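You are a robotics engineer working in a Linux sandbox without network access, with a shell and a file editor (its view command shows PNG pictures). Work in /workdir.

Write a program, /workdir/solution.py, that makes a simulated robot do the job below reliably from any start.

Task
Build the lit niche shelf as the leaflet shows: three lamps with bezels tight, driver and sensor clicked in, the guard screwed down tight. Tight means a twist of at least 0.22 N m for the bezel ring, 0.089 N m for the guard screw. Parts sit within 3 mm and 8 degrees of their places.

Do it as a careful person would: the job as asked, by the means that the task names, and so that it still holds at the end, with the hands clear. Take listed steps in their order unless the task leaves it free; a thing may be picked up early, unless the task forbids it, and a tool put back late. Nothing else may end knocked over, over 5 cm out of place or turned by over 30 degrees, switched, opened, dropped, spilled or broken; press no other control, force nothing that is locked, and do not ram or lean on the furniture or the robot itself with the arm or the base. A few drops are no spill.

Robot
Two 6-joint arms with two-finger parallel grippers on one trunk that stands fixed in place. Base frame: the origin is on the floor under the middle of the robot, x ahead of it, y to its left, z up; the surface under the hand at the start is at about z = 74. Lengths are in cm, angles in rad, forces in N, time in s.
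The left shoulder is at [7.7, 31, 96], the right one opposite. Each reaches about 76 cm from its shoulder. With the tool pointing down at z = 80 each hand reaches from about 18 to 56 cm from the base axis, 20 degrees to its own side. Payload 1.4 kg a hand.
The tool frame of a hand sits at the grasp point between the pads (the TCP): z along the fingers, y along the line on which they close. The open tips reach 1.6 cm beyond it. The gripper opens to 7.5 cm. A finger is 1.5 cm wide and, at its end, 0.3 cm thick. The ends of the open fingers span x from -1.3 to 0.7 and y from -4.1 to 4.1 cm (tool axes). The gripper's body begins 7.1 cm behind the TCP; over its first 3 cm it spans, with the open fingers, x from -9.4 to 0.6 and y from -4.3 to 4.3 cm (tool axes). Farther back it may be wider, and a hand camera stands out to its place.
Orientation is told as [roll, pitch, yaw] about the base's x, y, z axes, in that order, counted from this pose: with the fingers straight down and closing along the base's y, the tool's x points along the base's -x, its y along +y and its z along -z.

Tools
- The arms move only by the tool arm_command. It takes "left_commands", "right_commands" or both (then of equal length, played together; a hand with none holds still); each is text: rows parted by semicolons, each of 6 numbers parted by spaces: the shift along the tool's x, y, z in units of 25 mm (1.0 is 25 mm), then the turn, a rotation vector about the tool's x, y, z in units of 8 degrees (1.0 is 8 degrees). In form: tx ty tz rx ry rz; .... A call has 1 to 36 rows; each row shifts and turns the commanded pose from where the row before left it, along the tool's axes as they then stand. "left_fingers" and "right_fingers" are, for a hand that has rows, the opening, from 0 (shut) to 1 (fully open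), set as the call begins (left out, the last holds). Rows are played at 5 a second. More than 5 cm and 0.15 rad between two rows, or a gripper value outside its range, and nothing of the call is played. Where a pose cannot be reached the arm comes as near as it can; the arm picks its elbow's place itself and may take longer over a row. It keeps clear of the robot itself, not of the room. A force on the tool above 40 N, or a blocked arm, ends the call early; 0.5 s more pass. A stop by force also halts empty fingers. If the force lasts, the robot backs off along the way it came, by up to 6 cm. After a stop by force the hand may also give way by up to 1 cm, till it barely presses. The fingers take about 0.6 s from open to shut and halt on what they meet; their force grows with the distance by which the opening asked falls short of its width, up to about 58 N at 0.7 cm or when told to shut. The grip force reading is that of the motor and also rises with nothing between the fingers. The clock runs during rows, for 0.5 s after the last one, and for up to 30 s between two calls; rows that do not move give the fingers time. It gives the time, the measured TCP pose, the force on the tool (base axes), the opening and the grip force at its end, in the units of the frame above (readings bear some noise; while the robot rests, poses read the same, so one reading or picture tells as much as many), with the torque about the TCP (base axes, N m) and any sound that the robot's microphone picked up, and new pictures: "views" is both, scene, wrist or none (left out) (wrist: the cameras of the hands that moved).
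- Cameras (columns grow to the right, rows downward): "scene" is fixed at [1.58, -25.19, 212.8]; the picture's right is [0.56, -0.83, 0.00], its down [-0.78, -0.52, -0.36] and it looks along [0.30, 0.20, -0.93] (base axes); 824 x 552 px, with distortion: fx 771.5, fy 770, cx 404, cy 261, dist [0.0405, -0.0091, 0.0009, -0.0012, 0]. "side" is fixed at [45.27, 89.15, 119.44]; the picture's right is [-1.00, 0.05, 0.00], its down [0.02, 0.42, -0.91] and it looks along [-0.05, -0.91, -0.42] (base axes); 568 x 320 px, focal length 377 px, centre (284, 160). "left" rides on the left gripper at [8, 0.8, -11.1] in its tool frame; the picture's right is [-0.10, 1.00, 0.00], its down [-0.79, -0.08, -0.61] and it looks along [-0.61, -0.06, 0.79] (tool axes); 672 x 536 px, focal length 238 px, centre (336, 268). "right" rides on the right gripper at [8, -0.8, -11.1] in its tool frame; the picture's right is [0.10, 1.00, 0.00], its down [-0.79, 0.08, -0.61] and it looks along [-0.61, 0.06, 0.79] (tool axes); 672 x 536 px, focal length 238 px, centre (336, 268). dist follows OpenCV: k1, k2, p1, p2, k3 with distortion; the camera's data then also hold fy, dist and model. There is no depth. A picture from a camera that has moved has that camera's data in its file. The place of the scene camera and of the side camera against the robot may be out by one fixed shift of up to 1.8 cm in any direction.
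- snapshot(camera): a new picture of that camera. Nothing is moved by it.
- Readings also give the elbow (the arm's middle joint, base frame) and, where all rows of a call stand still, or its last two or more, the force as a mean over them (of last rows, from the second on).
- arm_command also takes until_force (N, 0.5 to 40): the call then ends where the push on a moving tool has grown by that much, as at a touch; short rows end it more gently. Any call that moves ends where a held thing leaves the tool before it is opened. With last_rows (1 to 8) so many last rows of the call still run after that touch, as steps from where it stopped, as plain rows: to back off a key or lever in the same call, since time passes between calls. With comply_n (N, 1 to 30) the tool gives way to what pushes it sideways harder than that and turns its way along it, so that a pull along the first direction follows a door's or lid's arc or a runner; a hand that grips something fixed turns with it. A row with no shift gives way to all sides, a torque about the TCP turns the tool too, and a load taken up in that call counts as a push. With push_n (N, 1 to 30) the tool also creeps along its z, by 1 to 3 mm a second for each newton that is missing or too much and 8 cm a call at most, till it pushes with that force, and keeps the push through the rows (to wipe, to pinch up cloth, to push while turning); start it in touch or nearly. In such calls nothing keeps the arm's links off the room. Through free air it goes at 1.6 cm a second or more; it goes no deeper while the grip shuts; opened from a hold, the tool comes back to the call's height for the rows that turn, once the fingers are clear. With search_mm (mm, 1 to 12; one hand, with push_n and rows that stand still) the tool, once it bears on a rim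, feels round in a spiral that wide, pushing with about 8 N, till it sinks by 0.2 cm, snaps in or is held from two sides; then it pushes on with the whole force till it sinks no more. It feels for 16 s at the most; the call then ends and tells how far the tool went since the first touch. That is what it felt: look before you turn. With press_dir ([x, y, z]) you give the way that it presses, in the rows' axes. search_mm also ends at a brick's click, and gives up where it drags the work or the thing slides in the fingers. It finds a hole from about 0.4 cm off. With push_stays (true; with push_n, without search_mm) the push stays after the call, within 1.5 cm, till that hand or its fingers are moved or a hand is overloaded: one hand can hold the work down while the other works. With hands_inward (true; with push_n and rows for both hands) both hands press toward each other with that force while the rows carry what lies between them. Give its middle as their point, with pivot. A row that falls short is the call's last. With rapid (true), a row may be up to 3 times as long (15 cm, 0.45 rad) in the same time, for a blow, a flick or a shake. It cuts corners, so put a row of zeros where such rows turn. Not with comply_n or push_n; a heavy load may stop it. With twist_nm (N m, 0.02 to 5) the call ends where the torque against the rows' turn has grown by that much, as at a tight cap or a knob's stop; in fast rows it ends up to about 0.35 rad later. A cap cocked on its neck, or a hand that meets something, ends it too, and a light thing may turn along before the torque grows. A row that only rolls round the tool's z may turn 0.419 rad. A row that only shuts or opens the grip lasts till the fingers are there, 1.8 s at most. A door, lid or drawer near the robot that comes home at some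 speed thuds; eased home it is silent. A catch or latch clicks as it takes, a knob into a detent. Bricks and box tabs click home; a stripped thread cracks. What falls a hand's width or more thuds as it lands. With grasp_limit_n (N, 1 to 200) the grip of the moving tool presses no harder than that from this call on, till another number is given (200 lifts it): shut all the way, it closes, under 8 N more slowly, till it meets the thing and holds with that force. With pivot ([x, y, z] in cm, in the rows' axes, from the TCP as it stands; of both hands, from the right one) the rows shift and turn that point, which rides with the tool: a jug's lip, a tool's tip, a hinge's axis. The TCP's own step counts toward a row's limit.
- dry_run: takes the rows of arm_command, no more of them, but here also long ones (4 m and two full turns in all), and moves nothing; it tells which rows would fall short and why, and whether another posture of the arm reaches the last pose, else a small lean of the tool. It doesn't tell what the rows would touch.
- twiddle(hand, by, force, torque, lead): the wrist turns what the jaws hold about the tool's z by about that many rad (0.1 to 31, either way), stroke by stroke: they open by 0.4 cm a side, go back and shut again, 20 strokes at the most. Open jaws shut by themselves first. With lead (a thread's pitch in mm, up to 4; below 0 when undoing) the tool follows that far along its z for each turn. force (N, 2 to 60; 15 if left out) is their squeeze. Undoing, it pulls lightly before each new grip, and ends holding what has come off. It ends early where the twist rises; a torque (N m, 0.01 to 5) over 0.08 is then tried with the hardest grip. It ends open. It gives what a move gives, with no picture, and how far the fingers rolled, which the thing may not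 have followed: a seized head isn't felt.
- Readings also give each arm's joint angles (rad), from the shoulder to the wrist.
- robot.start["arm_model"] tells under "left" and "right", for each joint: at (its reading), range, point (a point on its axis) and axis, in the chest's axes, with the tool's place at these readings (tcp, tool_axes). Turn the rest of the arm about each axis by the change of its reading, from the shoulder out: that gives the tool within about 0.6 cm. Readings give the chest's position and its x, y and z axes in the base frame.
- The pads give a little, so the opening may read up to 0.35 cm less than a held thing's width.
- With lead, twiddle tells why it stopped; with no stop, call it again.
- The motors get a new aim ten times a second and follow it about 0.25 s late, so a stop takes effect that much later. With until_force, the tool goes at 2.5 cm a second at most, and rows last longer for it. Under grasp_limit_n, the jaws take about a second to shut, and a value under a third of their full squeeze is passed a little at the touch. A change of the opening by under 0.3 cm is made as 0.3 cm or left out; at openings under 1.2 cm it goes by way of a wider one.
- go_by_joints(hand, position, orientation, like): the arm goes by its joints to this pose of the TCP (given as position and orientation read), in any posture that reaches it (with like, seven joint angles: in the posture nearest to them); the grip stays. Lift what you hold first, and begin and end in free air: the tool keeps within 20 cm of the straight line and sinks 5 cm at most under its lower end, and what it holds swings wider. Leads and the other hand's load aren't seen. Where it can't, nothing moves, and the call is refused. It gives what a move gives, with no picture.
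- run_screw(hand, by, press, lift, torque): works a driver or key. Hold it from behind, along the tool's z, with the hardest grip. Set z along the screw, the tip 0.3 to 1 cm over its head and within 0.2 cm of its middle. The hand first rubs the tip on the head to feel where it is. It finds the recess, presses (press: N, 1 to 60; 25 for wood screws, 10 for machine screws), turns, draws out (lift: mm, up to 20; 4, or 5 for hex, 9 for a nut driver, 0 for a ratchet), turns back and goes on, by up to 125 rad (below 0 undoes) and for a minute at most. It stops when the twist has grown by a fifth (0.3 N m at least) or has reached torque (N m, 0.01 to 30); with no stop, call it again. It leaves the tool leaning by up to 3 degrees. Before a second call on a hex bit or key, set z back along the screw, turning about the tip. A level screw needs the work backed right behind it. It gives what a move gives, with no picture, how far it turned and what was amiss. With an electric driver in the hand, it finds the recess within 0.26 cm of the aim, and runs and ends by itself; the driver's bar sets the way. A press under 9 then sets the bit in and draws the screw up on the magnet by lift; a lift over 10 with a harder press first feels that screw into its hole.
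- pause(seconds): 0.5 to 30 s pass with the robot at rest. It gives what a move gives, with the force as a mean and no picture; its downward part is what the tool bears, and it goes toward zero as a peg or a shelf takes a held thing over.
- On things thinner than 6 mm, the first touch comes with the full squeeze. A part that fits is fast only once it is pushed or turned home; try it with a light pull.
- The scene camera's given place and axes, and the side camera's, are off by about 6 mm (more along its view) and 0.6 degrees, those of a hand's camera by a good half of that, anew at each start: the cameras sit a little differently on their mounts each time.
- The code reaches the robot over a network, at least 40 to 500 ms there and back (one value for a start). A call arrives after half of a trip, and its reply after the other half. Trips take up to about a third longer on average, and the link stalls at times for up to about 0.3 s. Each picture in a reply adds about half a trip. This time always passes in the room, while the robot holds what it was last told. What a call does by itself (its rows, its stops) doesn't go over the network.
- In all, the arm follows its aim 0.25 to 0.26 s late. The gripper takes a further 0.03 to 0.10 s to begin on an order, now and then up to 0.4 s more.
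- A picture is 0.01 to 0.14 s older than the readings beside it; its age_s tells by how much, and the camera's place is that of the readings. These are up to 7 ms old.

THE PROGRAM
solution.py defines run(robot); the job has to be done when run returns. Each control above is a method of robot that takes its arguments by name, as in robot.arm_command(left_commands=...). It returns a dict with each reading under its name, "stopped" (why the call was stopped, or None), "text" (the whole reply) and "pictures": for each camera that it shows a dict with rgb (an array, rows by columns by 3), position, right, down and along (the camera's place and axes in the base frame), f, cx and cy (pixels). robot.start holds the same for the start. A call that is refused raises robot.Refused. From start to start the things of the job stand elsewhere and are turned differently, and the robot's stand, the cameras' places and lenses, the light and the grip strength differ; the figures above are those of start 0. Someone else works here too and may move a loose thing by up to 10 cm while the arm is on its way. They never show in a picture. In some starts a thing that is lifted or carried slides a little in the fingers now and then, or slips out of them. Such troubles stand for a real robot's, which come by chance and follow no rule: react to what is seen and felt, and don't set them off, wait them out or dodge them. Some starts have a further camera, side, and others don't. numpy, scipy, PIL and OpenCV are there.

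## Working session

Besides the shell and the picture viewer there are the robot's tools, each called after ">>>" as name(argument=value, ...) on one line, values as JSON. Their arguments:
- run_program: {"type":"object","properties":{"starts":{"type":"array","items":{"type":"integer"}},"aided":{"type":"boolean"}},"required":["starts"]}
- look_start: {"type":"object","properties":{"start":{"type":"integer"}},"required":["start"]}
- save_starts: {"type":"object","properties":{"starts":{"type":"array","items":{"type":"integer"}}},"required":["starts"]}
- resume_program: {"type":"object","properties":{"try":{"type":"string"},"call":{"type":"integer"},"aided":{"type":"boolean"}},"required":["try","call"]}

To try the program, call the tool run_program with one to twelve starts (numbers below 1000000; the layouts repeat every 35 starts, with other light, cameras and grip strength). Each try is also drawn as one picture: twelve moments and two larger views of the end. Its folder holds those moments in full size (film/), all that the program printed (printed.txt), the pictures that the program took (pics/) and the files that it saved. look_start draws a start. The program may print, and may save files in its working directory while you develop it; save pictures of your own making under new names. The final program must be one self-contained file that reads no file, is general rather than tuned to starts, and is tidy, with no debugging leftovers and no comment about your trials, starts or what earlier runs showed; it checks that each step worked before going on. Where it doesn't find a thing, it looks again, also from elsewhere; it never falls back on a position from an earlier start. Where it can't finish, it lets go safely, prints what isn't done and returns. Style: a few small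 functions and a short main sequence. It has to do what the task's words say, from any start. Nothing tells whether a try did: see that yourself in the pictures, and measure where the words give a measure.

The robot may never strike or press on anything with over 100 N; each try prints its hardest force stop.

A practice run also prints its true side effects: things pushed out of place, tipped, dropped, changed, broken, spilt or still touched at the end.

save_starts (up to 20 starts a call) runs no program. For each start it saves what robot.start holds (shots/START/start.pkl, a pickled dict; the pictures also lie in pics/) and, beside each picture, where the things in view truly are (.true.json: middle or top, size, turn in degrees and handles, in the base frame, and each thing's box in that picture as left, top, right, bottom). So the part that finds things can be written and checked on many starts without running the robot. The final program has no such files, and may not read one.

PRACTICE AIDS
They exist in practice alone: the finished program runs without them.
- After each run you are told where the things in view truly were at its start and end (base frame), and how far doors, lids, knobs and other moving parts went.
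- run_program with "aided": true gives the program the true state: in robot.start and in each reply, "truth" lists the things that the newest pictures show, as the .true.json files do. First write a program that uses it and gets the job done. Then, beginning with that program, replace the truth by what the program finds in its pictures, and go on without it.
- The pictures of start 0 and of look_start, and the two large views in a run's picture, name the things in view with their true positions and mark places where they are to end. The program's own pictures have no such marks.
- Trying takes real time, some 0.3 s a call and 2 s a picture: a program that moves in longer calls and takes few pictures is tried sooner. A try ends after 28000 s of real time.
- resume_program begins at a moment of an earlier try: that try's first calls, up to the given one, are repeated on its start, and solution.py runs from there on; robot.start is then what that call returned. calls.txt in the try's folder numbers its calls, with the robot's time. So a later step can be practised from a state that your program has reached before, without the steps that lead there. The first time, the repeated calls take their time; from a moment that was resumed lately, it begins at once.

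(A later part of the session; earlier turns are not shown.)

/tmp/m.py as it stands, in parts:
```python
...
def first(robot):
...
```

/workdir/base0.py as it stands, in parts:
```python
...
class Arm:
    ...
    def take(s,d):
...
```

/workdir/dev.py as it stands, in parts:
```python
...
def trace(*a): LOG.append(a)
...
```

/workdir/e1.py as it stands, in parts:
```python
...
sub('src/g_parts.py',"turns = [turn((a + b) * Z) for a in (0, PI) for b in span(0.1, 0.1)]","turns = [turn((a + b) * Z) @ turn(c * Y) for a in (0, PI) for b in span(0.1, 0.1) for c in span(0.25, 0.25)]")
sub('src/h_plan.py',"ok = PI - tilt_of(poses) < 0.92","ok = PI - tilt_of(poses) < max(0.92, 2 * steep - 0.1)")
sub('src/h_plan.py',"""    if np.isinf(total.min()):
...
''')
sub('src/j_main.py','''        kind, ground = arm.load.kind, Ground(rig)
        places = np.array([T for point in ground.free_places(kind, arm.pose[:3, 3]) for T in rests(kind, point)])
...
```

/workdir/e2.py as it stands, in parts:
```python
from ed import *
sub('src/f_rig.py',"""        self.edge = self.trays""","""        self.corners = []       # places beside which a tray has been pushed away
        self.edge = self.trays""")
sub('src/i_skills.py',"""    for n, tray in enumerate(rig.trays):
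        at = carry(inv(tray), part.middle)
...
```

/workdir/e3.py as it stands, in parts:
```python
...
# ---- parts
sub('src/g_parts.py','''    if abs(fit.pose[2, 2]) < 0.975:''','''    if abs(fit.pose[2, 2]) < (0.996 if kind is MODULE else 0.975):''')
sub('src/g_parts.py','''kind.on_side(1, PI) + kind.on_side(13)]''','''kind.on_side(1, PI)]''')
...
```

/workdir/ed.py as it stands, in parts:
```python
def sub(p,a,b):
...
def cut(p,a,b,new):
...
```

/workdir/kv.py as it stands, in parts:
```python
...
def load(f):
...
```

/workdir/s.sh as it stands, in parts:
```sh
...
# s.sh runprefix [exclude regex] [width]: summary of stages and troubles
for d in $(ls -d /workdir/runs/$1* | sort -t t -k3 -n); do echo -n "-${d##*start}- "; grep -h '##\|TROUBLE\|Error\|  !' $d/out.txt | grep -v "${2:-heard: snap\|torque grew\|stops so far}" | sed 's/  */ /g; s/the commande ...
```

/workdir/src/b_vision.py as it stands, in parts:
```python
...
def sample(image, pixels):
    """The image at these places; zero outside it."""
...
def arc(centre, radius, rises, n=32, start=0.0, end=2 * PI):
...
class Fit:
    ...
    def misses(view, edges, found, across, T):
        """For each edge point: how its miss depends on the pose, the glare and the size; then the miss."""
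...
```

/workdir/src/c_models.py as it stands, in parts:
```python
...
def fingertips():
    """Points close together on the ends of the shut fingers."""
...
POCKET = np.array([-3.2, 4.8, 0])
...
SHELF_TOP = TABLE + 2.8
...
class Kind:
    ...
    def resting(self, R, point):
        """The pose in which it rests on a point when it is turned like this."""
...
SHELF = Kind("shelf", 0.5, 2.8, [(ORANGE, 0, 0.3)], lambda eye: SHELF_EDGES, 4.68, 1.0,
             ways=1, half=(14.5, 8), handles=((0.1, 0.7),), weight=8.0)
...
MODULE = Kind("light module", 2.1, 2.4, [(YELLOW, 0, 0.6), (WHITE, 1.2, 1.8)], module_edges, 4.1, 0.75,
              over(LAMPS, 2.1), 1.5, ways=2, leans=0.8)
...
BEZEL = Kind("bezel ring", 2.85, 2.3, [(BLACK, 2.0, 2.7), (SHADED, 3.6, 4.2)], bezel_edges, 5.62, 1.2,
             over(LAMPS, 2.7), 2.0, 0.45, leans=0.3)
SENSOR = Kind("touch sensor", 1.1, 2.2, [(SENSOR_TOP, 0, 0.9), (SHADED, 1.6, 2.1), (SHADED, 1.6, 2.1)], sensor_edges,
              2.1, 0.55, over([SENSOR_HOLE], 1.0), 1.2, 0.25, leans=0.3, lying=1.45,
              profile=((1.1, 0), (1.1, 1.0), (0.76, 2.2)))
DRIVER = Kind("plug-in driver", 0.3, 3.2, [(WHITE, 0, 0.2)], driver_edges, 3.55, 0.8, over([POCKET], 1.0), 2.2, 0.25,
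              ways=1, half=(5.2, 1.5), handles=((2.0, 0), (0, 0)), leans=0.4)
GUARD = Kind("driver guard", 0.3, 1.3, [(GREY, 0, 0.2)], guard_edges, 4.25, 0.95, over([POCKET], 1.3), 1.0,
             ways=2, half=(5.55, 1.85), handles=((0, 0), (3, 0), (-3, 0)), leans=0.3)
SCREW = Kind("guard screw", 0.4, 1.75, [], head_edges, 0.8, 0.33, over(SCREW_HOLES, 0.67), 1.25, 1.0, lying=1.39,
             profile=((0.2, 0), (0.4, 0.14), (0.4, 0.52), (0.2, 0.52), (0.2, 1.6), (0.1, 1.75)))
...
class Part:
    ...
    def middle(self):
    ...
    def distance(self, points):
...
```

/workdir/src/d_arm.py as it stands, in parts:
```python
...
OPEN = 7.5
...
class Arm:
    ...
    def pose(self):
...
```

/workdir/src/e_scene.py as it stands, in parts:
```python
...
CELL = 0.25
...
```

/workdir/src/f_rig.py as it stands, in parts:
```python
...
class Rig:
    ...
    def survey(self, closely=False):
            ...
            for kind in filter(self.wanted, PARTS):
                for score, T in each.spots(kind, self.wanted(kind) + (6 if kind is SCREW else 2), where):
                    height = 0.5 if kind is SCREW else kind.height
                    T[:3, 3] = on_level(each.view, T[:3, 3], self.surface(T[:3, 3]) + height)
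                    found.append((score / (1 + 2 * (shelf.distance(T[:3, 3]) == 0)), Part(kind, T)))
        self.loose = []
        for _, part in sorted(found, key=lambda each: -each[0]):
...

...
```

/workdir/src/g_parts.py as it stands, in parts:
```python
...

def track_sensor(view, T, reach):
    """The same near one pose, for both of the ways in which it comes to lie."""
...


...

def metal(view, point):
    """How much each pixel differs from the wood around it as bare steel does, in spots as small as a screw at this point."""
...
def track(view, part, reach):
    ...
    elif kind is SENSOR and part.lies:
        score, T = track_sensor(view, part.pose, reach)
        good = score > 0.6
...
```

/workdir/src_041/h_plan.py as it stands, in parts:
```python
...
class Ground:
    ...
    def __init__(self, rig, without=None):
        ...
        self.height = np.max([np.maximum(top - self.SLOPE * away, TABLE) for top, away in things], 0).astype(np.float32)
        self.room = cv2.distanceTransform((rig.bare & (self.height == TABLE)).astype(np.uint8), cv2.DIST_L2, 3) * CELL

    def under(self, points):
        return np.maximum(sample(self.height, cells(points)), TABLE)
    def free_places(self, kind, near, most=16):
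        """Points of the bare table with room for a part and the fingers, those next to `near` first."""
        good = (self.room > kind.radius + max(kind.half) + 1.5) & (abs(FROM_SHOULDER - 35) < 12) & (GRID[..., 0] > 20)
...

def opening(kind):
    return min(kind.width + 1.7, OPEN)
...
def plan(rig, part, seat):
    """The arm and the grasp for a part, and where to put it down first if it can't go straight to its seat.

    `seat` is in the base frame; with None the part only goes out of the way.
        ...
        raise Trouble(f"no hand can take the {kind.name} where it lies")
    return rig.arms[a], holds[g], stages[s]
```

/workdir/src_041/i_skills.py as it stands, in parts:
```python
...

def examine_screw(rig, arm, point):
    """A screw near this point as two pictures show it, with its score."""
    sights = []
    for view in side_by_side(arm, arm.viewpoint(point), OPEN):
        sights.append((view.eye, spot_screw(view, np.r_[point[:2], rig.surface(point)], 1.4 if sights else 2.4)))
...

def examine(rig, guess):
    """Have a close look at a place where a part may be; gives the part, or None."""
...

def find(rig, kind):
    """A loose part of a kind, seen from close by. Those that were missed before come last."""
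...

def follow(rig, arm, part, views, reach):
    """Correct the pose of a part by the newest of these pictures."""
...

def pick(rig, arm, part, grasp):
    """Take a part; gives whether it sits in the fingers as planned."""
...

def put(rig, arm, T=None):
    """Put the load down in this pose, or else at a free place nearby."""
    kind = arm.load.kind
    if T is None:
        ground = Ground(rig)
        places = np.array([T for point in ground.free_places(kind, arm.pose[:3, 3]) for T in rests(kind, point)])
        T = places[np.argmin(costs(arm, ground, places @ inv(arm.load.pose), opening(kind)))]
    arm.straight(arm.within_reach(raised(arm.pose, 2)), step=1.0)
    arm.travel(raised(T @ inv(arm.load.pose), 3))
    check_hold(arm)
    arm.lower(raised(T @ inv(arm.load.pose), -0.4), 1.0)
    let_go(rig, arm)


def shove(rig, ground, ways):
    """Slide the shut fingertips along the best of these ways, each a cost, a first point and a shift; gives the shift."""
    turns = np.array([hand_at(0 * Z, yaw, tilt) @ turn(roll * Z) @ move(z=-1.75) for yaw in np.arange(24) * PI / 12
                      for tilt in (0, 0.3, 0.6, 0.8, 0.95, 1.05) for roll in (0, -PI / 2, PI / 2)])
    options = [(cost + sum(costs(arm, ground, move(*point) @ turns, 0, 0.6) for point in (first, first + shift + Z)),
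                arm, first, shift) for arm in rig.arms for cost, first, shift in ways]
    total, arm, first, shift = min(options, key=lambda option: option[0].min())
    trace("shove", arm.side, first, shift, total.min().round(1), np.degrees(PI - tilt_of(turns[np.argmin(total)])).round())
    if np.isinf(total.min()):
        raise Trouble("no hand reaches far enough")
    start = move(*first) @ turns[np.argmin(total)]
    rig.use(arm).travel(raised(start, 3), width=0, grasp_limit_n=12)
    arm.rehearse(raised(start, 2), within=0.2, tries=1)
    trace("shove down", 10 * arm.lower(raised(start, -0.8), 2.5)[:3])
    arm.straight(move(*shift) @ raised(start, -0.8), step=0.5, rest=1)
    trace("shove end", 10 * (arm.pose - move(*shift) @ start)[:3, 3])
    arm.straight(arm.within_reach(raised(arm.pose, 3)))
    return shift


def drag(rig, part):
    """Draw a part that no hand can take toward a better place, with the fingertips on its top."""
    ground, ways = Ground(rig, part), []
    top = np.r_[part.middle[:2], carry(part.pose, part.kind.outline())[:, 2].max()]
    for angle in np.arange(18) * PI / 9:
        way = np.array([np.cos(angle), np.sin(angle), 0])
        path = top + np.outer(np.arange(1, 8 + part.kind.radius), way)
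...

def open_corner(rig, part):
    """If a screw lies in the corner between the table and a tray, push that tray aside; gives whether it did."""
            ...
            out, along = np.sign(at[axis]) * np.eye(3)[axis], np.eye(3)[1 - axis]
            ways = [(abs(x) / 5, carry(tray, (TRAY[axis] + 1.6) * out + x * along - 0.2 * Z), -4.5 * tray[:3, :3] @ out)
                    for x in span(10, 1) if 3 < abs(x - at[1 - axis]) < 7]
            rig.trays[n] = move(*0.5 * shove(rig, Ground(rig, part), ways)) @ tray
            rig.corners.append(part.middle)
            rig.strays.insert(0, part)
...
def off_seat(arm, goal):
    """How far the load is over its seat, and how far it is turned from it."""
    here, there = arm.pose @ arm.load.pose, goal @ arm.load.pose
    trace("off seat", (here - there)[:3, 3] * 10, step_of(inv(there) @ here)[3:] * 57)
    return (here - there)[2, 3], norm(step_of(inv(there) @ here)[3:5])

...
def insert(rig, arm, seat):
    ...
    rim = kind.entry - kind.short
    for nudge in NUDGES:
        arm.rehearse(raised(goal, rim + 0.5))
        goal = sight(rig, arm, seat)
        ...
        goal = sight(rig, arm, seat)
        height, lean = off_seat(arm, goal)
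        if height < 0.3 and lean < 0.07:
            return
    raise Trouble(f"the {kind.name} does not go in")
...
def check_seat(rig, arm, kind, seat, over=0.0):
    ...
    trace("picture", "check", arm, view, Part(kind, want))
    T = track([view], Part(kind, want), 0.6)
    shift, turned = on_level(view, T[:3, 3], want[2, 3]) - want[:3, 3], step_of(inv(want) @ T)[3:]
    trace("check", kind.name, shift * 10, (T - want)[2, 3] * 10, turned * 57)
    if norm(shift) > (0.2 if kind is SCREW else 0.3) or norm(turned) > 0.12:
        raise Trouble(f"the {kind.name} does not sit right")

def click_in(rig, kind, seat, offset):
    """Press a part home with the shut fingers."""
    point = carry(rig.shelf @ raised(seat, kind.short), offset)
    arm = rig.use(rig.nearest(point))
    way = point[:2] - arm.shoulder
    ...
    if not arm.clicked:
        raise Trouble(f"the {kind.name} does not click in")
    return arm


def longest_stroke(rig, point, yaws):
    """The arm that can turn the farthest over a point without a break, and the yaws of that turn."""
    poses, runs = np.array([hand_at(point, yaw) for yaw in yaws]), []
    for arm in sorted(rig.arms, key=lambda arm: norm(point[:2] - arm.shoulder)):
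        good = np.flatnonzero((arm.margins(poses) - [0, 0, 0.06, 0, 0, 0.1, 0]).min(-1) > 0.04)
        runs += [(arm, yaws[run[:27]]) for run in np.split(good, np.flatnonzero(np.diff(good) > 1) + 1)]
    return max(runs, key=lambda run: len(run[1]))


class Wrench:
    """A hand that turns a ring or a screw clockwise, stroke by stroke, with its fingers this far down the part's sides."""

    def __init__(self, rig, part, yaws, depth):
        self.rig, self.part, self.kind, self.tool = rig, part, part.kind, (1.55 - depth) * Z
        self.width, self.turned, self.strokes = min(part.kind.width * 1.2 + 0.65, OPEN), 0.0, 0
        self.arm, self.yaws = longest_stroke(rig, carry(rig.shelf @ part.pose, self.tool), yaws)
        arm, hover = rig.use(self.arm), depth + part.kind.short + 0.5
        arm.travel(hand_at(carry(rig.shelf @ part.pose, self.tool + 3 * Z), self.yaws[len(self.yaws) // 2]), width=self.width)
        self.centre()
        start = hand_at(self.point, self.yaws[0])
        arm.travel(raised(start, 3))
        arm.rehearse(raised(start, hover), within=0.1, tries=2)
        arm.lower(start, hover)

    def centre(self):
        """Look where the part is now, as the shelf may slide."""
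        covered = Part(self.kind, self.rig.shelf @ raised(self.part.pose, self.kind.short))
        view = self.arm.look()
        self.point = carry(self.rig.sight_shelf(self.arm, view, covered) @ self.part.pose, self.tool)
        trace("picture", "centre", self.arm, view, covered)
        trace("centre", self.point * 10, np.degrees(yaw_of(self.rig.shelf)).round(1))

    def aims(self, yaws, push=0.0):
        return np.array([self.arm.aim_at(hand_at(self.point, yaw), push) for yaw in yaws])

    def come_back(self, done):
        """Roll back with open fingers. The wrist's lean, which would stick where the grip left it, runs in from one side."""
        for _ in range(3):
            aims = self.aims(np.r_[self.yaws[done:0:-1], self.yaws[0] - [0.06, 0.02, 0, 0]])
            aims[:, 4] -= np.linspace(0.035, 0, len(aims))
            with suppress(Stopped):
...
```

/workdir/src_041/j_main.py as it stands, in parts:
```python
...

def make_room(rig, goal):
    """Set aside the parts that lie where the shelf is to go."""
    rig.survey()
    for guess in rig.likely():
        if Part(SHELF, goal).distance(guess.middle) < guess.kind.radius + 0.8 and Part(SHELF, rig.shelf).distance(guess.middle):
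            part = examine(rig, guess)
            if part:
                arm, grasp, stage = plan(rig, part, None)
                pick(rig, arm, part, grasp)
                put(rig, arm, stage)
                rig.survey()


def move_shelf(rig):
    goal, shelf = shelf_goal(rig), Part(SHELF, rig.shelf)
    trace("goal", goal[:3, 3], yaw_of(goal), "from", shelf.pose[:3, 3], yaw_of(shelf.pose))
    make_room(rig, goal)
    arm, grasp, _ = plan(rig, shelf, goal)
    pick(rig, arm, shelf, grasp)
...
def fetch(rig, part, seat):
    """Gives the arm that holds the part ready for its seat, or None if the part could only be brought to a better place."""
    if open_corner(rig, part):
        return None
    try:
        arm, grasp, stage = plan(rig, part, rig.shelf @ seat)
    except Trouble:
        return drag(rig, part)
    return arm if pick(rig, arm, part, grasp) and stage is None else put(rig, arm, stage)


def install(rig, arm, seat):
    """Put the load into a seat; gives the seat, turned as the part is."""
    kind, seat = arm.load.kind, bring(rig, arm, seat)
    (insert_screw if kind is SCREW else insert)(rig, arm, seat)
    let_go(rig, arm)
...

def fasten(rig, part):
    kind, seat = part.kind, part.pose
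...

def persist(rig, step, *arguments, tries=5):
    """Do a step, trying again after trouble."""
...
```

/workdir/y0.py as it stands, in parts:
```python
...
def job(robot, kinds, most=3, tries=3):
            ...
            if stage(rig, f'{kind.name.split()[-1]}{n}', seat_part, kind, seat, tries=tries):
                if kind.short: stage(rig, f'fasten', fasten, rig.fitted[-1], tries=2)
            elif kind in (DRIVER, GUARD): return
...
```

```bash
cd /workdir && cat > e4.py <<'E'
from ed import *
cut('src/g_parts.py','def track_sensor(view, T, reach):','def metal(view, point):','''def track_sensor(view, T, reach, yaws):
    """The same near one pose, turned by any of these angles and in both of the ways in which it comes to lie."""
    turns = [turn((yaw_of(T) + a) * Z) @ turn(tilt * Y) for a in yaws for tilt in (1.29, PI / 2)]
    return match_sensor(view, [move(*carry(T, -1.1 * Z)) @ R @ move(z=1.1) for R in turns], reach)


def spot_sensor(view, foot):
    """The same near a point of a surface."""
    _, T = match_sensor(view, [SENSOR.resting(R, foot) for R in SENSOR.on_side(16)], 2.0)
    return track_sensor(view, move(*on_level(view, T[:3, 3], foot[2] + 1.1) - T[:3, 3]) @ T, 0.6, span(PI, PI / 20))


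''')
sub('src/g_parts.py','track_sensor(view, part.pose, reach)','track_sensor(view, part.pose, reach, span(0.24, 0.06))')
p='src/i_skills.py'
cut(p,'def examine(rig, guess):','def find(rig','''def examine_part(rig, arm, guess):
    """A part near this guess as one picture shows it, with its score."""
    arm.travel(arm.viewpoint(guess.middle), width=OPEN)
    kind, view, foot = guess.kind, arm.look(), np.r_[guess.middle[:2], rig.surface(guess.middle)]
    fit = search_part(view, kind, kind.resting(move(), foot) if kind is SENSOR else guess.pose)
    score, part = fit.share, Part(kind, fit.pose)
    if kind is SENSOR:
        match, T = spot_sensor(view, foot)
        if match > 0.87:
            score, part.pose = match, T
        settle(rig, part, view.eye)
    trace("picture", "examine", arm, view, part)
    return score, part


def examine(rig, guess):
    """Have a close look at a place where a part may be; gives the part, or None."""
    kind, arm = guess.kind, rig.use(rig.nearest(guess.middle))
    score, part = (examine_screw if kind is SCREW else examine_part)(rig, arm, guess)
    trace("examine", kind.name, arm.side, guess.middle, round(score, 2), part.middle - guess.middle, "tilt", np.degrees(tilt_of(part.pose)).round())
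    done = any(other.kind is kind and norm(other.middle - part.middle) < 1.5 for other in rig.on_shelf())
    if kind is not SCREW:
        return part if score > 0.71 and not done else None
    in_cup = norm((carry(rig.trays[1], SENSOR_CUP) - part.middle)[:2]) < 1.3    # the empty cup looks like a screw's head
    return part if score > (0.47 if rig.surface(part.middle) == SHELF_TOP else 0.39) and not done and not in_cup else None


''')
sub(p,'''def examine_screw(rig, arm, point):
    """A screw near this point as two pictures show it, with its score."""
    sights = []
''','''def examine_screw(rig, arm, guess):
    """A screw near this guess as two pictures show it, with its score."""
    sights, point = [], guess.middle
''')
cut(p,'def follow(rig','def pick(rig','''def follow(rig, arm, part, view, reach):
    """Correct the pose of a part by this picture."""
    trace("picture", "high" if reach > 1 else "hover", arm, view, part)
    part.pose = rig.sight_shelf(arm, view) if part.kind is SHELF else track(view, part, reach)
    if part.kind.lying:
        settle(rig, part, view.eye)


def approach(rig, arm, part, grasp):
    """Bring the open fingers just over a part, looking at it on the way."""
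    kind, part.sightings = part.kind, []
    high = raised(part.pose @ grasp, kind.depth + 4 + 7 * kind.lying * max(-(part.pose @ grasp)[2, 0], 0) / 1.4)
    if kind.lying:
        for view in side_by_side(arm, high, opening(kind)):
            follow(rig, arm, part, view, 1.4)
        arm.travel(raised(part.pose @ grasp, 3))
    else:
        arm.travel(arm.within_reach(high), width=opening(kind))
        follow(rig, arm, part, arm.look(), 1.4)
    arm.rehearse(raised(part.pose @ grasp, kind.depth + 0.7), within=0.1, tries=2)
    if kind is not SHELF and not kind.lying:
        follow(rig, arm, part, arm.look(), 0.6)


''')
cut(p,'def put(rig','# ------------------------------------------------------------ ----'[:0]+'def open_corner','''def put(rig, arm, T=None):
    """Put the load down in this pose, or else at a free place nearby, if need be tilted as it is held."""
    kind = arm.load.kind
    if T is None:
        ground, held = Ground(rig), arm.pose @ arm.load.pose
        points = ground.free_places(kind, held[:3, 3])
        proper = [T for point in points for T in rests(kind, point)]
        anyhow = [kind.resting(turn(a * Z) @ move(*-held[:3, 3]) @ held, point) for point in points for a in span(PI, PI / 6)]
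        cost = costs(arm, ground, np.reshape(proper + anyhow, (-1, 4, 4)) @ inv(arm.load.pose), opening(kind))
        cost[len(proper):] += 10
        if np.isinf(cost).all():
            raise Trouble(f"there is no place for the {kind.name}")
        T = (proper + anyhow)[np.argmin(cost)]
    arm.straight(arm.within_reach(raised(arm.pose, 2)), step=1.0)
    arm.travel(raised(T @ inv(arm.load.pose), 3))
    check_hold(arm)
    arm.lower(raised(T @ inv(arm.load.pose), -0.4), 1.0)
    let_go(rig, arm)


def shove(rig, ground, height, ways):
    """Push something of this height with the shut fingertips; gives how far they went.

    Each of the `ways` to choose from has a cost, the point on the ground where the fingers meet the thing, and a shift.
    """
    turns = np.array([hand_at(0 * Z, yaw, tilt) @ turn(roll * Z) for yaw in np.arange(24) * PI / 12
                      for tilt in (0, 0.3, 0.6, 0.8, 0.95, 1.07) for roll in np.arange(-3, 4) * PI / 6])
    tips, options = carry_all(turns, fingertips()), []
    lowest = tips[..., 2].min(1)
    for cost, point, shift in ways:
        way, starts = shift / norm(shift), turns.copy()
        weights = np.exp(tips @ way / 0.1) * (tips[..., 2] < lowest[:, None] + 0.8 * height)
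        leading = (tips * weights[..., None]).sum(1) / weights.sum(1)[:, None]
        starts[:, :3, 3] = point - 0.8 * way - np.c_[leading[:, :2], lowest]
        for arm in rig.arms:
            total = cost + sum(costs(arm, ground, T, 0, 0.6) for T in (starts, move(*shift) @ starts)) / 3
            options.append((total.min(), arm, starts[np.argmin(total)], shift + 0.8 * way))
    total, arm, start, shift = min(options, key=lambda option: option[0], default=(np.inf,) * 4)
    if np.isinf(total):
        raise Trouble("no hand reaches far enough")
    trace("shove", arm.side, start[:3, 3], shift, total.round(1), "tilt", np.degrees(PI - tilt_of(start)).round(), "lean", np.degrees(np.arcsin(start[2, 1])).round())
    rig.use(arm).travel(arm.within_reach(raised(start, height + 2), 0.05), width=0, grasp_limit_n=12)
    arm.rehearse(raised(start, height + 0.5), within=0.2, tries=1)
    trace("shove down", 10 * arm.lower(raised(start, -0.4), height + 0.9)[:3])
    arm.straight(move(*shift) @ raised(start, -0.4), step=0.5, rest=1)
    trace("shove end", 10 * (arm.pose - move(*shift) @ start)[:3, 3])
    arm.straight(arm.within_reach(raised(arm.pose, 3), 0.05))
    return shift


def rake(rig, part):
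    """Push a part that the hands can't take well toward a better place."""
    kind, ground, ways = part.kind, Ground(rig, part), []
    outline = carry(part.pose, kind.outline())
    foot = np.r_[part.middle[:2], rig.surface(part.middle)]

    def badness(shift):
        remote = abs(norm(abs((foot + shift)[:2]) - [6, 30]) - 38)
        return max(remote, 12) + 2 * max(0, kind.radius + 2.5 - sample(ground.room, cells(foot + shift)))

    for way in arc(0 * Z, 1, Z, 24)[:, :3]:
        behind = foot + way * ((outline - foot) @ way).min()
        for length in (2, 4, 6)[:2 if kind is SCREW else 3]:
            swept = outline + np.arange(0.5, length + 0.6, 0.5)[:, None, None] * way
            uphill = (ground.under(swept).max(1) > max(foot[2] + 0.4, ground.under(outline).max())).any()
            gain = badness(0 * way) - badness(length * way)
            if gain > 0.7 and not uphill and carry(inv(rig.edge), swept)[..., 0].min() > 2:
                ways.append((length - 3 * gain, behind, length * way))
    rig.misses.append(part.pose)
    shift = shove(rig, ground, outline[:, 2].max() - foot[2], ways)
    rig.strays.insert(0, Part(kind, move(*0.7 * shift) @ part.pose))


''')
sub(p,'''(TRAY[axis] + 1.6) * out + x * along - 0.2 * Z), -4.5 * tray[:3, :3] @ out)''','''(TRAY[axis] + 0.4) * out + x * along - 0.8 * Z), -3.5 * tray[:3, :3] @ out)''')
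sub(p,'''            rig.trays[n] = move(*0.5 * shove(rig, Ground(rig, part), ways)) @ tray
''','''            rig.trays[n] = move(*-2 * tray[:3, :3] @ out) @ tray
            shove(rig, Ground(rig, part), 0.9, ways)
''')
sub(p,'''    return (here - there)[2, 3], norm(step_of(inv(there) @ here)[3:5])''','''    return (here - there)[2, 3], norm((here - there)[:2, 3]), norm(step_of(inv(there) @ here)[3:5])''')
sub(p,'''"""How far the load is over its seat, and how far it is turned from it."""''','''"""How far the load is over its seat and beside it, and how far it leans."""''')
sub(p,'''    for nudge in NUDGES:
        arm.rehearse(raised(goal, rim + 0.5))''','''    for k, nudge in enumerate(NUDGES):
        arm.rehearse(raised(goal, rim + 0.5))''')
sub(p,'''        height, lean = off_seat(arm, goal)
        if height < 0.3 and lean < 0.07:
''','''        height, aside, lean = off_seat(arm, goal)
        if (height < 0.3 and lean < 0.07) or (k > 0 and height < rim - 0.5 and aside < 0.2):
''')
sub(p,'track([view], Part(kind, want), 0.6)','track(view, Part(kind, want), 0.6)')
sub(p,'(0.2 if kind is SCREW else 0.3)','(0.2 if kind in (SCREW, MODULE) else 0.3)')
cut(p,'def longest_stroke(',None,'''def longest_stroke(rig, point, yaws):
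    """The arm that can turn the farthest over a point without a break, and the yaws of that turn."""
    poses = np.array([hand_at(point, yaw) for yaw in yaws])
    for spare in (0.11, 0.05):
        runs = []
        for arm in sorted(rig.arms, key=lambda arm: norm(point[:2] - arm.shoulder)):
            good = np.flatnonzero((arm.margins(poses) - [0, 0, spare, spare - 0.05, 0, 0.1, 0]).min(-1) > 0.04)
            runs += [(arm, yaws[run[:27]]) for run in np.split(good, np.flatnonzero(np.diff(good) > 1) + 1)]
        arm, run = max(runs, key=lambda run: len(run[1]))
        if len(run) > 8:
            return arm, run
    raise Trouble("no hand can turn there")


class Wrench:
    """A hand that turns a ring or a screw clockwise, stroke by stroke. Its fingertips go to `tips` in the shelf's frame."""

    def __init__(self, rig, part, tips, yaws, width):
        self.rig, self.part, self.tool, self.width = rig, part, tips + 1.55 * Z, width
        self.arm, self.yaws = longest_stroke(rig, carry(rig.shelf, self.tool), yaws)
        self.strokes, self.twists = 0, []
        rig.use(self.arm).travel(hand_at(carry(rig.shelf, self.tool + 3 * Z), np.median(self.yaws)), width=width)
        self.centre()
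        self.engage()

    def centre(self):
        """Look where the shelf is now, as it may slide."""
        covered = Part(self.part.kind, self.rig.shelf @ raised(self.part.pose, self.part.kind.short))
        view = self.arm.look()
        self.point = carry(self.rig.sight_shelf(self.arm, view, covered), self.tool)
        trace("picture", "centre", self.arm, view, covered)
        trace("centre", self.arm.side, len(self.yaws), self.point * 10, np.degrees(yaw_of(self.rig.shelf)).round(1))

    def engage(self):
        start = hand_at(self.point, self.yaws[0])
        self.arm.travel(raised(start, 3), width=self.width)
        self.arm.rehearse(raised(start, 2.1), within=0.1, tries=2)
        self.arm.lower(start, 2.1)

    def aims(self, yaws, push=0.0):
        return np.array([self.arm.aim_at(hand_at(self.point, yaw), push) for yaw in yaws])

    def come_back(self, done):
        """Roll back with open fingers. The wrist's lean, which would stick where the grip left it, runs in from one side."""
        arm = self.arm
        for _ in range(3):
            aims = self.aims(np.r_[self.yaws[done:0:-1], self.yaws[0] - [0.06, 0.02, 0, 0]])
            aims[:, 4] -= np.linspace(0.035, 0, len(aims))
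            arm.send(aims)
            miss, done = arm.pose[:2, 3] - self.point[:2], 3
            arm.bias[:2] = np.clip(arm.bias[:2] - 0.5 * miss, -0.4, 0.4)
            trace("    back", miss * 10)
            if norm(miss) < 0.25:
                return
        self.leave()
        self.engage()

    @property
    def tight(self):
        """Whether the twist, which bends the wrist, has twice been well over that of the free thread."""
        return len(self.twists) > 1 and min(self.twists[-2:]) > min(np.median(self.twists), 0.15) + 0.28

    def stroke(self, grip, push, freely=np.inf):
        """Grip, turn, let go and come back. After `freely` rad it goes in small steps, and ends when the part is tight."""
        arm, kind = self.arm, self.part.kind
        arm.shut(grip)
        trace("stroke", round(self.part.turned, 1), arm.width, arm.squeeze, (arm.pose[:3, 3] - self.point) * 10)
        if abs(arm.width - kind.width) > 0.25:
            raise Trouble(f"the fingers did not get the {kind.name}")
        fast = self.yaws[self.yaws[0] - self.yaws <= max(freely, 0)]
        for yaws in [fast, *np.arange(fast[-1] - 0.065, self.yaws[-1] - 0.01, -0.065)[:, None]]:
            arm.send(self.aims(yaws, push))
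            self.twists.append(STIFFNESS[5] * (arm.q - arm.aim)[5] * arm.sign)
            if self.tight and freely < np.inf:
                break
        trace("     end", round(self.yaws[0] - yaws[-1], 1), arm.width, arm.squeeze, (arm.pose[:3, 3] - self.point) * 10, "twists", np.round(100 * np.array(self.twists[-12 if len(fast) < len(self.yaws) else -1:])).astype(int))
        self.part.turned, self.strokes = self.part.turned + self.yaws[0] - yaws[-1], self.strokes + 1
        arm.send(self.aims([yaw_of(arm.pose @ DOWN)] * 2), width=self.width)
        if not (self.tight and freely < np.inf):
            if self.strokes % 2 == 0:
                self.centre()
            self.come_back(int(np.argmin(abs(self.yaws - yaws[-1]))))

    def leave(self):
        self.arm.straight(raised(self.arm.pose, 4), step=1.0)


def tighten_bezel(rig, part):
    """Turn the ring on till it is tight. Its thread has a little over two and a half turns at the least."""
    wrench = Wrench(rig, part, carry(part.pose, -1.2 * Z), np.arange(3.4, -3.4, -0.13), 7.4)
    while not wrench.tight:
        if part.turned > 27:
            raise Trouble("the bezel ring does not get tight")
        felt = wrench.twists and wrench.twists[-1] > 0.4
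        wrench.stroke(26, 8, 0 if felt else 15.5 - part.turned)
    wrench.leave()
    check_seat(rig, wrench.arm, BEZEL, part.pose)


def standing_out(wrench):
    """How far a screw's head stands over its seat, as the shut fingers feel it against the guard's top."""
    arm, rig, head = wrench.arm, wrench.rig, wrench.part.pose[:3, 3]
    top = np.r_[POCKET[:2] + 0.65 * (head - POCKET)[:2], GUARD.seats[0][2, 3]]
    yaw = np.median(wrench.yaws)
    wrench.leave()
    arm.travel(hand_at(carry(rig.shelf, head + 4 * Z), yaw), width=0, grasp_limit_n=12)
    shelf = rig.sight_shelf(arm, arm.look())
    high, level = (arm.feel(hand_at(carry(shelf, point + 1.55 * Z), yaw), over) for point, over in ((head, 1.0), (top, 0.3)))
    trace("standing", 10 * high, 10 * level)
    arm.straight(raised(arm.pose, 2))
    wrench.engage()
    return high - level


def tighten_screw(rig, part):
    """Turn the screw down with the fingertips, and on till they slip on its head."""
    out = np.sign(part.pose[0, 3] - POCKET[0])
    facing = wrap(yaw_of(rig.shelf) + PI * (out < 0))
    wrench = Wrench(rig, part, carry(part.pose, [0.1 * out, 0, -0.5]), facing - span(1.7, 0.13), 1.3)
    goal, standing = 36, 1.0
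    for _ in range(4):
        while part.turned < goal:
            wrench.stroke(45, 2)
        if abs(standing) < 0.25:
            return wrench.leave()
        standing = standing_out(wrench)
        goal = part.turned + 36 * max(standing, 0) + 9
    raise Trouble("the guard screw does not go down")
''')
sub(p,'''        raise Trouble(f"the {kind.name} does not click in")
    return arm
''','''        raise Trouble(f"the {kind.name} does not click in")
    check_seat(rig, arm, kind, seat)
''')
sub(p,'def click_in(rig, kind, seat, offset):','def click_in(rig, part):')
sub(p,'''    point = carry(rig.shelf @ raised(seat, kind.short), offset)
''','''    kind, seat, offset = part.kind, part.pose, 3.0 * X * (part.kind is DRIVER)
    point = carry(rig.shelf @ raised(seat, kind.short), offset)
''')
# ---- job
p='src/j_main.py'
cut(p,'def fasten(rig, part):','def persist(','''FASTEN = {BEZEL: tighten_bezel, SENSOR: click_in, DRIVER: click_in, SCREW: tighten_screw}


''')
cut(p,'def make_room(','def move_shelf(','''def make_room(rig, goal):
    """Set aside the parts that lie where the shelf is to go."""
    room, shelf = Part(SHELF, goal), Part(SHELF, rig.shelf)
    rig.survey()
    for guess in rig.likely() + [part for part in rig.loose if part.kind is SCREW and part not in rig.likely()]:
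        if room.distance(guess.middle) < guess.kind.radius + 0.8 and shelf.distance(guess.middle) > 0:
            part = examine(rig, guess)
            if part:
                rig.bare &= room.distance(GRID) > 2
                arm, grasp, stage, _ = plan(rig, part, None)
                pick(rig, arm, part, grasp)
                put(rig, arm, stage)
                rig.survey()


''')
sub(p,'arm, grasp, _ = plan(rig, shelf, goal)','''arm, grasp, _, _ = plan(rig, shelf, goal)''')
cut(p,'    if open_corner(rig, part):','def install(','''    if open_corner(rig, part):
        return None
    try:
        arm, grasp, stage, risk = plan(rig, part, rig.shelf @ seat)
    except Trouble:
        return rake(rig, part)
    if risk > 6 and norm(part.middle[:2] - arm.shoulder) > 60:
        with suppress(Trouble):
            return rake(rig, part)
    return arm if pick(rig, arm, part, grasp) and stage is None else put(rig, arm, stage)


''')
p='src/h_plan.py'
sub(p,'return rig.arms[a], holds[g], stages[s]','return rig.arms[a], holds[g], stages[s], take[a, g]')
sub(p,'''    """The arm and the grasp for a part, and where to put it down first if it can't go straight to its seat.
''','''    """The arm and the grasp for a part, where to put it down if it can't go straight to its seat, and the grasp's cost.
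''')
cut(p,'        self.room =','    def under(','''        self.floor = np.where(np.minimum(*[gap(T, TRAY, GRID) for T in rig.trays]) == 0, TRAY_TOP, TABLE)
        flat = rig.bare | (without.distance(GRID) < 1.5 if without else False)
        self.room = sum(cv2.distanceTransform((flat & (self.floor == z) & (abs(self.height - z) < 0.01)).astype(np.uint8),
                                              cv2.DIST_L2, 3) for z in (TABLE, TRAY_TOP)) * CELL
        self.near_trays = (GRID[..., 1] < rig.trays[0][1, 3] + 19) & (GRID[..., 1] > rig.trays[1][1, 3] - 19)

''')
cut(p,'        """Points of the bare table','def opening(','''        """Bare points of the table and the trays with room for a part and the fingers, those next to `near` first."""
        good = (self.room > kind.radius + max(kind.half) + 1.5) & (abs(FROM_SHOULDER - 35) < 12) & (GRID[..., 0] > 20)
        scores = good * self.near_trays / (1 + norm(GRID - near[:2]))
        return [np.r_[GRID[at], self.floor[at]] for at in peaks(scores, 5 / CELL, 0, most)]


''')
sub('src/f_rig.py','(6 if kind is SCREW else 2)','(12 if kind is SCREW else 2)')
sub('src/f_rig.py','''                    found.append((score / (1 + 2 * (shelf.distance(T[:3, 3]) == 0)), Part(kind, T)))
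''','''                    surface = self.surface(T[:3, 3])
                    found.append((score / (3 if surface == SHELF_TOP else 1.5 if surface > TABLE and kind is SCREW else 1), Part(kind, T)))
''')
sub('y0.py',"stage(rig, f'fasten', fasten, rig.fitted[-1], tries=2)","stage(rig, f'fasten', FASTEN[kind], rig.fitted[-1], tries=2)")
E
python3 e4.py && cat mock.py t62.py build.py
```

```text
from data import *
class Mock:
    """ideal arms without contacts; pictures are stale"""
    Refused=KeyError
    def __init__(self,played,rig):
        self.start=played.start;self.r=dict(rig.arms[0].reply);self.t=0
        self.cmd={a.side:forward(a.aim,a.sign) for a in rig.arms};self.w={s:7.5 for s in SIDES};self.thing=0;self.rows=0
    def reply(self):
        r=dict(self.r,stopped=None,text='',pictures=self.start['pictures'],time_s=self.t)
        for s,T in self.cmd.items():
            r[s+'_position']=T[:3,3];r[s+'_orientation']=Rotation.from_matrix((T@DOWN)[:3,:3]).as_euler('xyz');r[s+'_width']=max(self.w[s],self.thing);r[s+'_grasp_force']=50
        return r
    def arm_command(self,**a):
        assert 1<=a.get('grasp_limit_n',1)<=200
        for s in SIDES:
            if s+'_commands' in a:
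                rows=a[s+'_commands'].split(';');assert len(rows)<=36 and rows[0]
                for row in rows:
                    v=np.array(row.split(),float)*np.repeat([2.5,np.radians(8)],3);assert norm(v[:3])<5 and norm(v[3:])<.15
                    self.cmd[s]=self.cmd[s]@pose_of(v);self.t+=.2
                self.t+=.7
                if s+'_fingers' in a: self.w[s]=7.5*a[s+'_fingers']
        return self.reply()
    def go_by_joints(self,hand,position,orientation):
        M=move(*position);M[:3,:3]=Rotation.from_euler('xyz',orientation).as_matrix();self.cmd[hand]=M@DOWN;self.t+=1;return self.reply()
    def snapshot(self,camera): return self.reply()
def mocked(run='040_start5'):
    r=Played(run);rig=Rig(r);rig.calibrate();m=Mock(r,rig);rig.robot=m
    for a in rig.arms: a.robot=m
    rig.survey();rig.sight_shelf=lambda *a:rig.shelf
    return rig,m
from mock import *
import time
rig,m=mocked()
print([T[:2,3] for T in rig.trays]);rig.put_shelf(move(36,0,0)@turn(PI/2*Z),1,1)
def show(*names): 
    for l in LOG:
        if l[0] in names: print(*l)
    LOG.clear()
for kind,p in ((DIFFUSER,[80.1,27.8,74]),(DIFFUSER,[78,35,74]),(SCREW,[78,-25,74]),(SCREW,[76,-40,74]),(SCREW,[74,-30,74])):
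    part=Part(kind,kind.resting(kind.on_side(5)[1] if kind.lying else move(),np.array(p,float)));t=time.time()
    try: plan(rig,part,rig.shelf@kind.seats[0])
    except Trouble as e:
        try: drag(rig,part)
        except Trouble as e: print(e)
    show('plan','shove');print(round(time.time()-t,1))
for p in ([0,-13.25],[15.05,3],[-5,13.25]):
    part=Part(SCREW,SCREW.resting(SCREW.on_side(4)[0],carry(rig.trays[1],[*p,-.9])));print(open_corner(rig,part));show('shove')
m.thing=.8;t=m.t;w=tighten_screw(rig,Part(SCREW,SCREW.seats[0]));w.leave();print(w.strokes,m.t-t)
# build.py MAIN [run_folder call]: development build, optionally replaying a tape up to a call
import glob,sys
src=''.join(open(f).read() for f in sorted(glob.glob('/workdir/src/[a-x]_*.py')))
tail="""

_run = run
def run(robot):
    try: _run(Tape(robot))
    except Exception:
        say(traceback.format_exc()); print('EXC')
"""
if len(sys.argv)>2: tail+=f"REPLAY = ({glob.glob('/workdir/runs/'+sys.argv[2]+'*')[0]!r}, {int(sys.argv[3])})\n"
open('/workdir/solution.py','w').write(src+open('/workdir/debug.py').read()+'\n\n'+open(sys.argv[1]).read()+tail)
compile(open('/workdir/solution.py').read(),'s','exec')
```

```bash
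cd /workdir && for d in runs/041_start*; do echo -n "${d##*start}: "; grep "   !" $d/out.txt | grep -v "snap\|click" | sed 's/.*\[//; s/row [0-9]*//; s/(left hand)//; s/(right hand)//; s/[0-9.]\+/N/g' | cut -c1-60 | sort | uniq -c | sort -rn | head -3 | tr '\n' ';' | sed 's/  */ /g'; echo; done; grep -B3 -A2 "blocked" runs/041_start1[1359]/out.txt | sed 's/  */ /g' | cut -c14-150 | head -40
```

```text
0:  102 'stopped in : the held thing left the tool; the commanded p; 4 'stopped in : the torque grew by the amount asked; the comm;
11:  4 'stopped in : the force on the tool passed its limit at N N;
13:  24 'right hand out of reach, approached as far as the arm can: ; 17 'the right forearm leant on something, up to N N', 'hardest ; 16 'hardest press of base, trunk or arm so far: N N'];
15: 
16:  21 'stopped in : the held thing left the tool; the commanded p; 8 "left hand out of reach, approached as far as the arm can: ; 2 "right hand out of reach, approached as far as the arm can: ;
17:  48 'stopped in : the held thing left the tool; the commanded p; 1 'stopped in : the torque grew by the amount asked; the comm;
19:  2 'stopped in : the held thing left the tool; the commanded p; 1 'heard: thud, thud']; 1 'heard: pop'];
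20: 
22:  9 'stopped in : the held thing left the tool; the commanded p; 2 'stopped in : the torque grew by the amount asked; the comm;
24:  9 'stopped in : the held thing left the tool; the commanded p; 3 'stopped in : the torque grew by the amount asked; the comm; 2 'stopped in : the arm was blocked (hand on something outsid;
34: 
7:  19 'stopped in : the held thing left the tool; the commanded p; 8 'stopped in : the torque grew by the amount asked; the comm;
t13/out.txt- 148 ! 403.6 right ['stopped in row 9 (right hand): the force on the tool passed its limit at 40 N (the readings are from aft
t13/out.txt- 148 TROUBLE in recovery the right arm was stopped: stopped in row 9 (right hand): the force on the tool passed its limit at 
t13/out.txt- 149 ! 404.7 right ['right hand out of reach, approached as far as the arm can: row 1 (row 1: joint 4 at its end (1 is at the
t13/out.txt: 152 ! 411.0 right ['the right forearm leant on something, up to 34 N', 'hardest press of base, trunk or arm so far: 31 N', '
t13/out.txt: 152 TROUBLE in recovery the right arm was stopped: stopped in row 10 (right hand): the arm was blocked (forearm on something
t13/out.txt- 153 ! 412.2 right ['right hand out of reach, approached as far as the arm can: row 1 (row 1: joint 4 at its end (1 is at the
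t13/out.txt- 155 ! 415.5 right ['hardest press of base, trunk or arm so far: 31 N']
t13/out.txt: 156 ! 418.3 right ['the right forearm leant on something, up to 13 N', 'hardest press of base, trunk or arm so far: 31 N', '
t13/out.txt: 156 TROUBLE in recovery the right arm was stopped: stopped in row 10 (right hand): the arm was blocked (forearm on something
t13/out.txt- 157 ! 419.6 right ['right hand out of reach, approached as far as the arm can: row 1 (row 1: joint 4 at its end (1 is at the
t13/out.txt- 157 TROUBLE the right arm was stopped: out of reach
t13/out.txt- 158 ! 420.7 right ['right hand out of reach, approached as far as the arm can: row 1 (row 1: joint 4 at its end (1 is at the
t13/out.txt- 160 ! 424.0 right ['hardest press of base, trunk or arm so far: 31 N']
t13/out.txt: 161 ! 426.8 right ['the right forearm leant on something, up to 13 N', 'hardest press of base, trunk or arm so far: 31 N', '
t13/out.txt: 161 TROUBLE in recovery the right arm was stopped: stopped in row 9 (right hand): the arm was blocked (forearm on something 
t13/out.txt- 162 ! 428.0 right ['right hand out of reach, approached as far as the arm can: row 1 (row 1: joint 4 at its end (1 is at the
t13/out.txt- 164 ! 431.2 right ['hardest press of base, trunk or arm so far: 31 N']
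t13/out.txt: 165 ! 434.1 right ['the right forearm leant on something, up to 34 N', 'hardest press of base, trunk or arm so far: 31 N', '
t13/out.txt: 165 TROUBLE in recovery the right arm was stopped: stopped in row 10 (right hand): the arm was blocked (forearm on something
t13/out.txt- 166 ! 435.3 right ['right hand out of reach, approached as far as the arm can: row 1 (row 1: joint 4 at its end (1 is at the
t13/out.txt- 168 ! 438.5 right ['hardest press of base, trunk or arm so far: 31 N']
t13/out.txt: 169 ! 441.5 right ['the right forearm leant on something, up to 34 N', 'hardest press of base, trunk or arm so far: 31 N', '
t13/out.txt: 169 TROUBLE in recovery the right arm was stopped: stopped in row 10 (right hand): the arm was blocked (forearm on something
t13/out.txt- 170 ! 442.6 right ['right hand out of reach, approached as far as the arm can: row 1 (row 1: joint 4 at its end (1 is at the
t13/out.txt- 170 TROUBLE the right arm was stopped: out of reach
t13/out.txt- 171 ! 443.8 right ['right hand out of reach, approached as far as the arm can: row 1 (row 1: joint 4 at its end (1 is at the
t13/out.txt- 173 ! 447.0 right ['hardest press of base, trunk or arm so far: 31 N']
t13/out.txt: 174 ! 450.0 right ['the right forearm leant on something, up to 35 N', 'hardest press of base, trunk or arm so far: 32 N', '
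t13/out.txt: 174 TROUBLE in recovery the right arm was stopped: stopped in row 10 (right hand): the arm was blocked (forearm on something
t13/out.txt- 175 ! 451.2 right ['right hand out of reach, approached as far as the arm can: row 1 (row 1: joint 4 at its end (1 is at the
t13/out.txt- 177 ! 454.3 right ['hardest press of base, trunk or arm so far: 32 N']
t13/out.txt: 178 ! 457.3 right ['the right forearm leant on something, up to 36 N', 'hardest press of base, trunk or arm so far: 33 N', '
t13/out.txt: 178 TROUBLE in recovery the right arm was stopped: stopped in row 10 (right hand): the arm was blocked (forearm on something
t13/out.txt- 179 ! 458.4 right ['right hand out of reach, approached as far as the arm can: row 1 (row 1: joint 4 at its end (1 is at the
t13/out.txt- 181 ! 461.6 right ['hardest press of base, trunk or arm so far: 33 N']
t13/out.txt: 182 ! 464.6 right ['the right forearm leant on something, up to 36 N', 'hardest press of base, trunk or arm so far: 33 N', '
t13/out.txt: 182 TROUBLE in recovery the right arm was stopped: stopped in row 10 (right hand): the arm was blocked (forearm on something
t13/out.txt- 182 ## screw0 FAILED the right arm was stopped: out of reach
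t13/out.txt- 182 ===== screw1 at 465 02:21:02 cpu 24
```

```bash
cd /workdir && for s in 7 22 24 19; do echo "== $s"; grep -m3 -B2 -A2 "held thing left" runs/041_start$s/out.txt | grep -v "learn\|shelf 1.2" | sed 's/  */ /g' | cut -c1-120; done | head -70
```

```text
== 7
 492 back [ 1. -0.2]
 494 stroke 20.1 5.6 25.1 [ 0.8 0.2 -2.5] 0.0
 495 ! 1252.7 left ['stopped in row 19 (left hand): the held thing left the tool; the commanded pose is now the measured
 495 end 2.2 2.68 0.1 [ 21.4 -19.2 -4.2] 0.1 lag 0 False
 497 back [-1.4 -0.8]
 499 stroke 22.4 5.6 24.8 [ 0.3 -1.1 -1.5] 0.0
 500 ! 1269.2 left ['stopped in row 20 (left hand): the held thing left the tool; the commanded pose is now the measured
 500 end 2.3 2.32 0.0 [ 18. -24.8 -3.7] 0.03 lag 0 False
 502 back [-4.2 5.5]
--
 536 rehearse [ 0.6 -0.2 1.1 -0.2 -0.4 0. ]
 539 stroke 0.0 5.59 24.7 [ 0. 1.1 -2.8] -0.03
 540 ! 1370.4 left ['stopped in row 15 (left hand): the held thing left the tool; the commanded pose is now the measured
 540 end 1.7 0.0 40.1 [ 29.9 -10.4 -6.6] -0.06 lag 0 False
 542 back [-5. 0.7]
== 22
 574 back [-0.4 0.3]
 576 stroke 20.1 5.6 22.9 [-0.6 0.4 0.9] -0.03
 577 ! 1594.2 right ['stopped in row 12 (right hand): the held thing left the tool; the commanded pose is now the measur
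 577 end 1.3 1.2 0.1 [10.9 32.2 -1.3] -0.06 lag 0 False
 579 back [-2.7 -7.8]
--
 662 back [-0.7 -1.3]
 664 stroke 20.1 5.6 22.9 [ 0.6 -0.6 -3.3] -0.05
 665 ! 1840.0 left ['stopped in row 10 (left hand): the held thing left the tool; the commanded pose is now the measured
 665 end 1.0 0.67 0.0 [31.7 6.6 -6.3] 0.02 lag 0 False
 667 back [-4.2 -1. ]
 668 back [-1.5 0.5]
 670 stroke 21.2 5.6 23.0 [-1.2 0.2 -4.1] 0.04
 671 ! 1855.6 left ['stopped in row 12 (left hand): the held thing left the tool; the commanded pose is now the measured
 671 end 1.3 0.23 0.3 [ 31.6 -0.8 -11.7] 0.04 lag 0 False
 673 back [-0.9 1.3]
== 24
 661 rehearse [-0.6 0. 0.9 -0.3 0. -0.2]
 664 stroke 0.0 5.63 21.1 [ 0.3 1.1 -0.7] 0.02
 665 ! 1734.0 left ['stopped in row 11 (left hand): the held thing left the tool; the commanded pose is now the measured
 665 end 1.2 0.73 0.1 [21. -0.7 -7.6] -0.02 lag 0 False
 667 back [-4.9 0.9]
--
 669 back [-3.3 0.9]
 671 stroke 1.2 5.63 23.3 [-7.7 4. -3.9] 0.07
 672 ! 1750.8 left ['stopped in row 8 (left hand): the held thing left the tool; the commanded pose is now the measured 
 672 end 0.8 1.5 0.8 [17.5 10.9 -9.8] -0.07 lag 0 False
 674 back [-1.4 0.9]
 676 stroke 1.9 5.6 21.8 [-6.8 3.8 -2.9] 0.0
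 677 ! 1762.7 left ['stopped in row 10 (left hand): the held thing left the tool; the commanded pose is now the measured
 677 end 1.0 0.28 0.1 [23.7 2.5 -8.7] 0.01 lag 0 False
== 19
 97 lowered [ 0.5 -1.3 1.9 0.2 -0.1 -0. ]
 99 shut 4.25 30.2
 101 ! 263.2 right ['stopped in row 1 (right hand): the held thing left the tool; the commanded pose is now the measured
 101 TROUBLE the right arm was stopped: stopped in row 1 (right hand): the held thing left the tool; the commanded pose 
 107 scene shelf 0.821917808219178
 110 examine driver guard right [ 55.8 -27.7 75.5] 0.92 [ 0.1 -0.2 -0.1] tilt 1.0
--
 343 ! 851.5 left ['heard: pop']
 343 back [-7.4 18.3]
 344 ! 853.3 left ['stopped in row 4 (left hand): the held thing left the tool; the commanded pose is now the measured o
 344 back [-14.9 20.1]
 345 ! 855.6 left ['heard: thud, thud']
```

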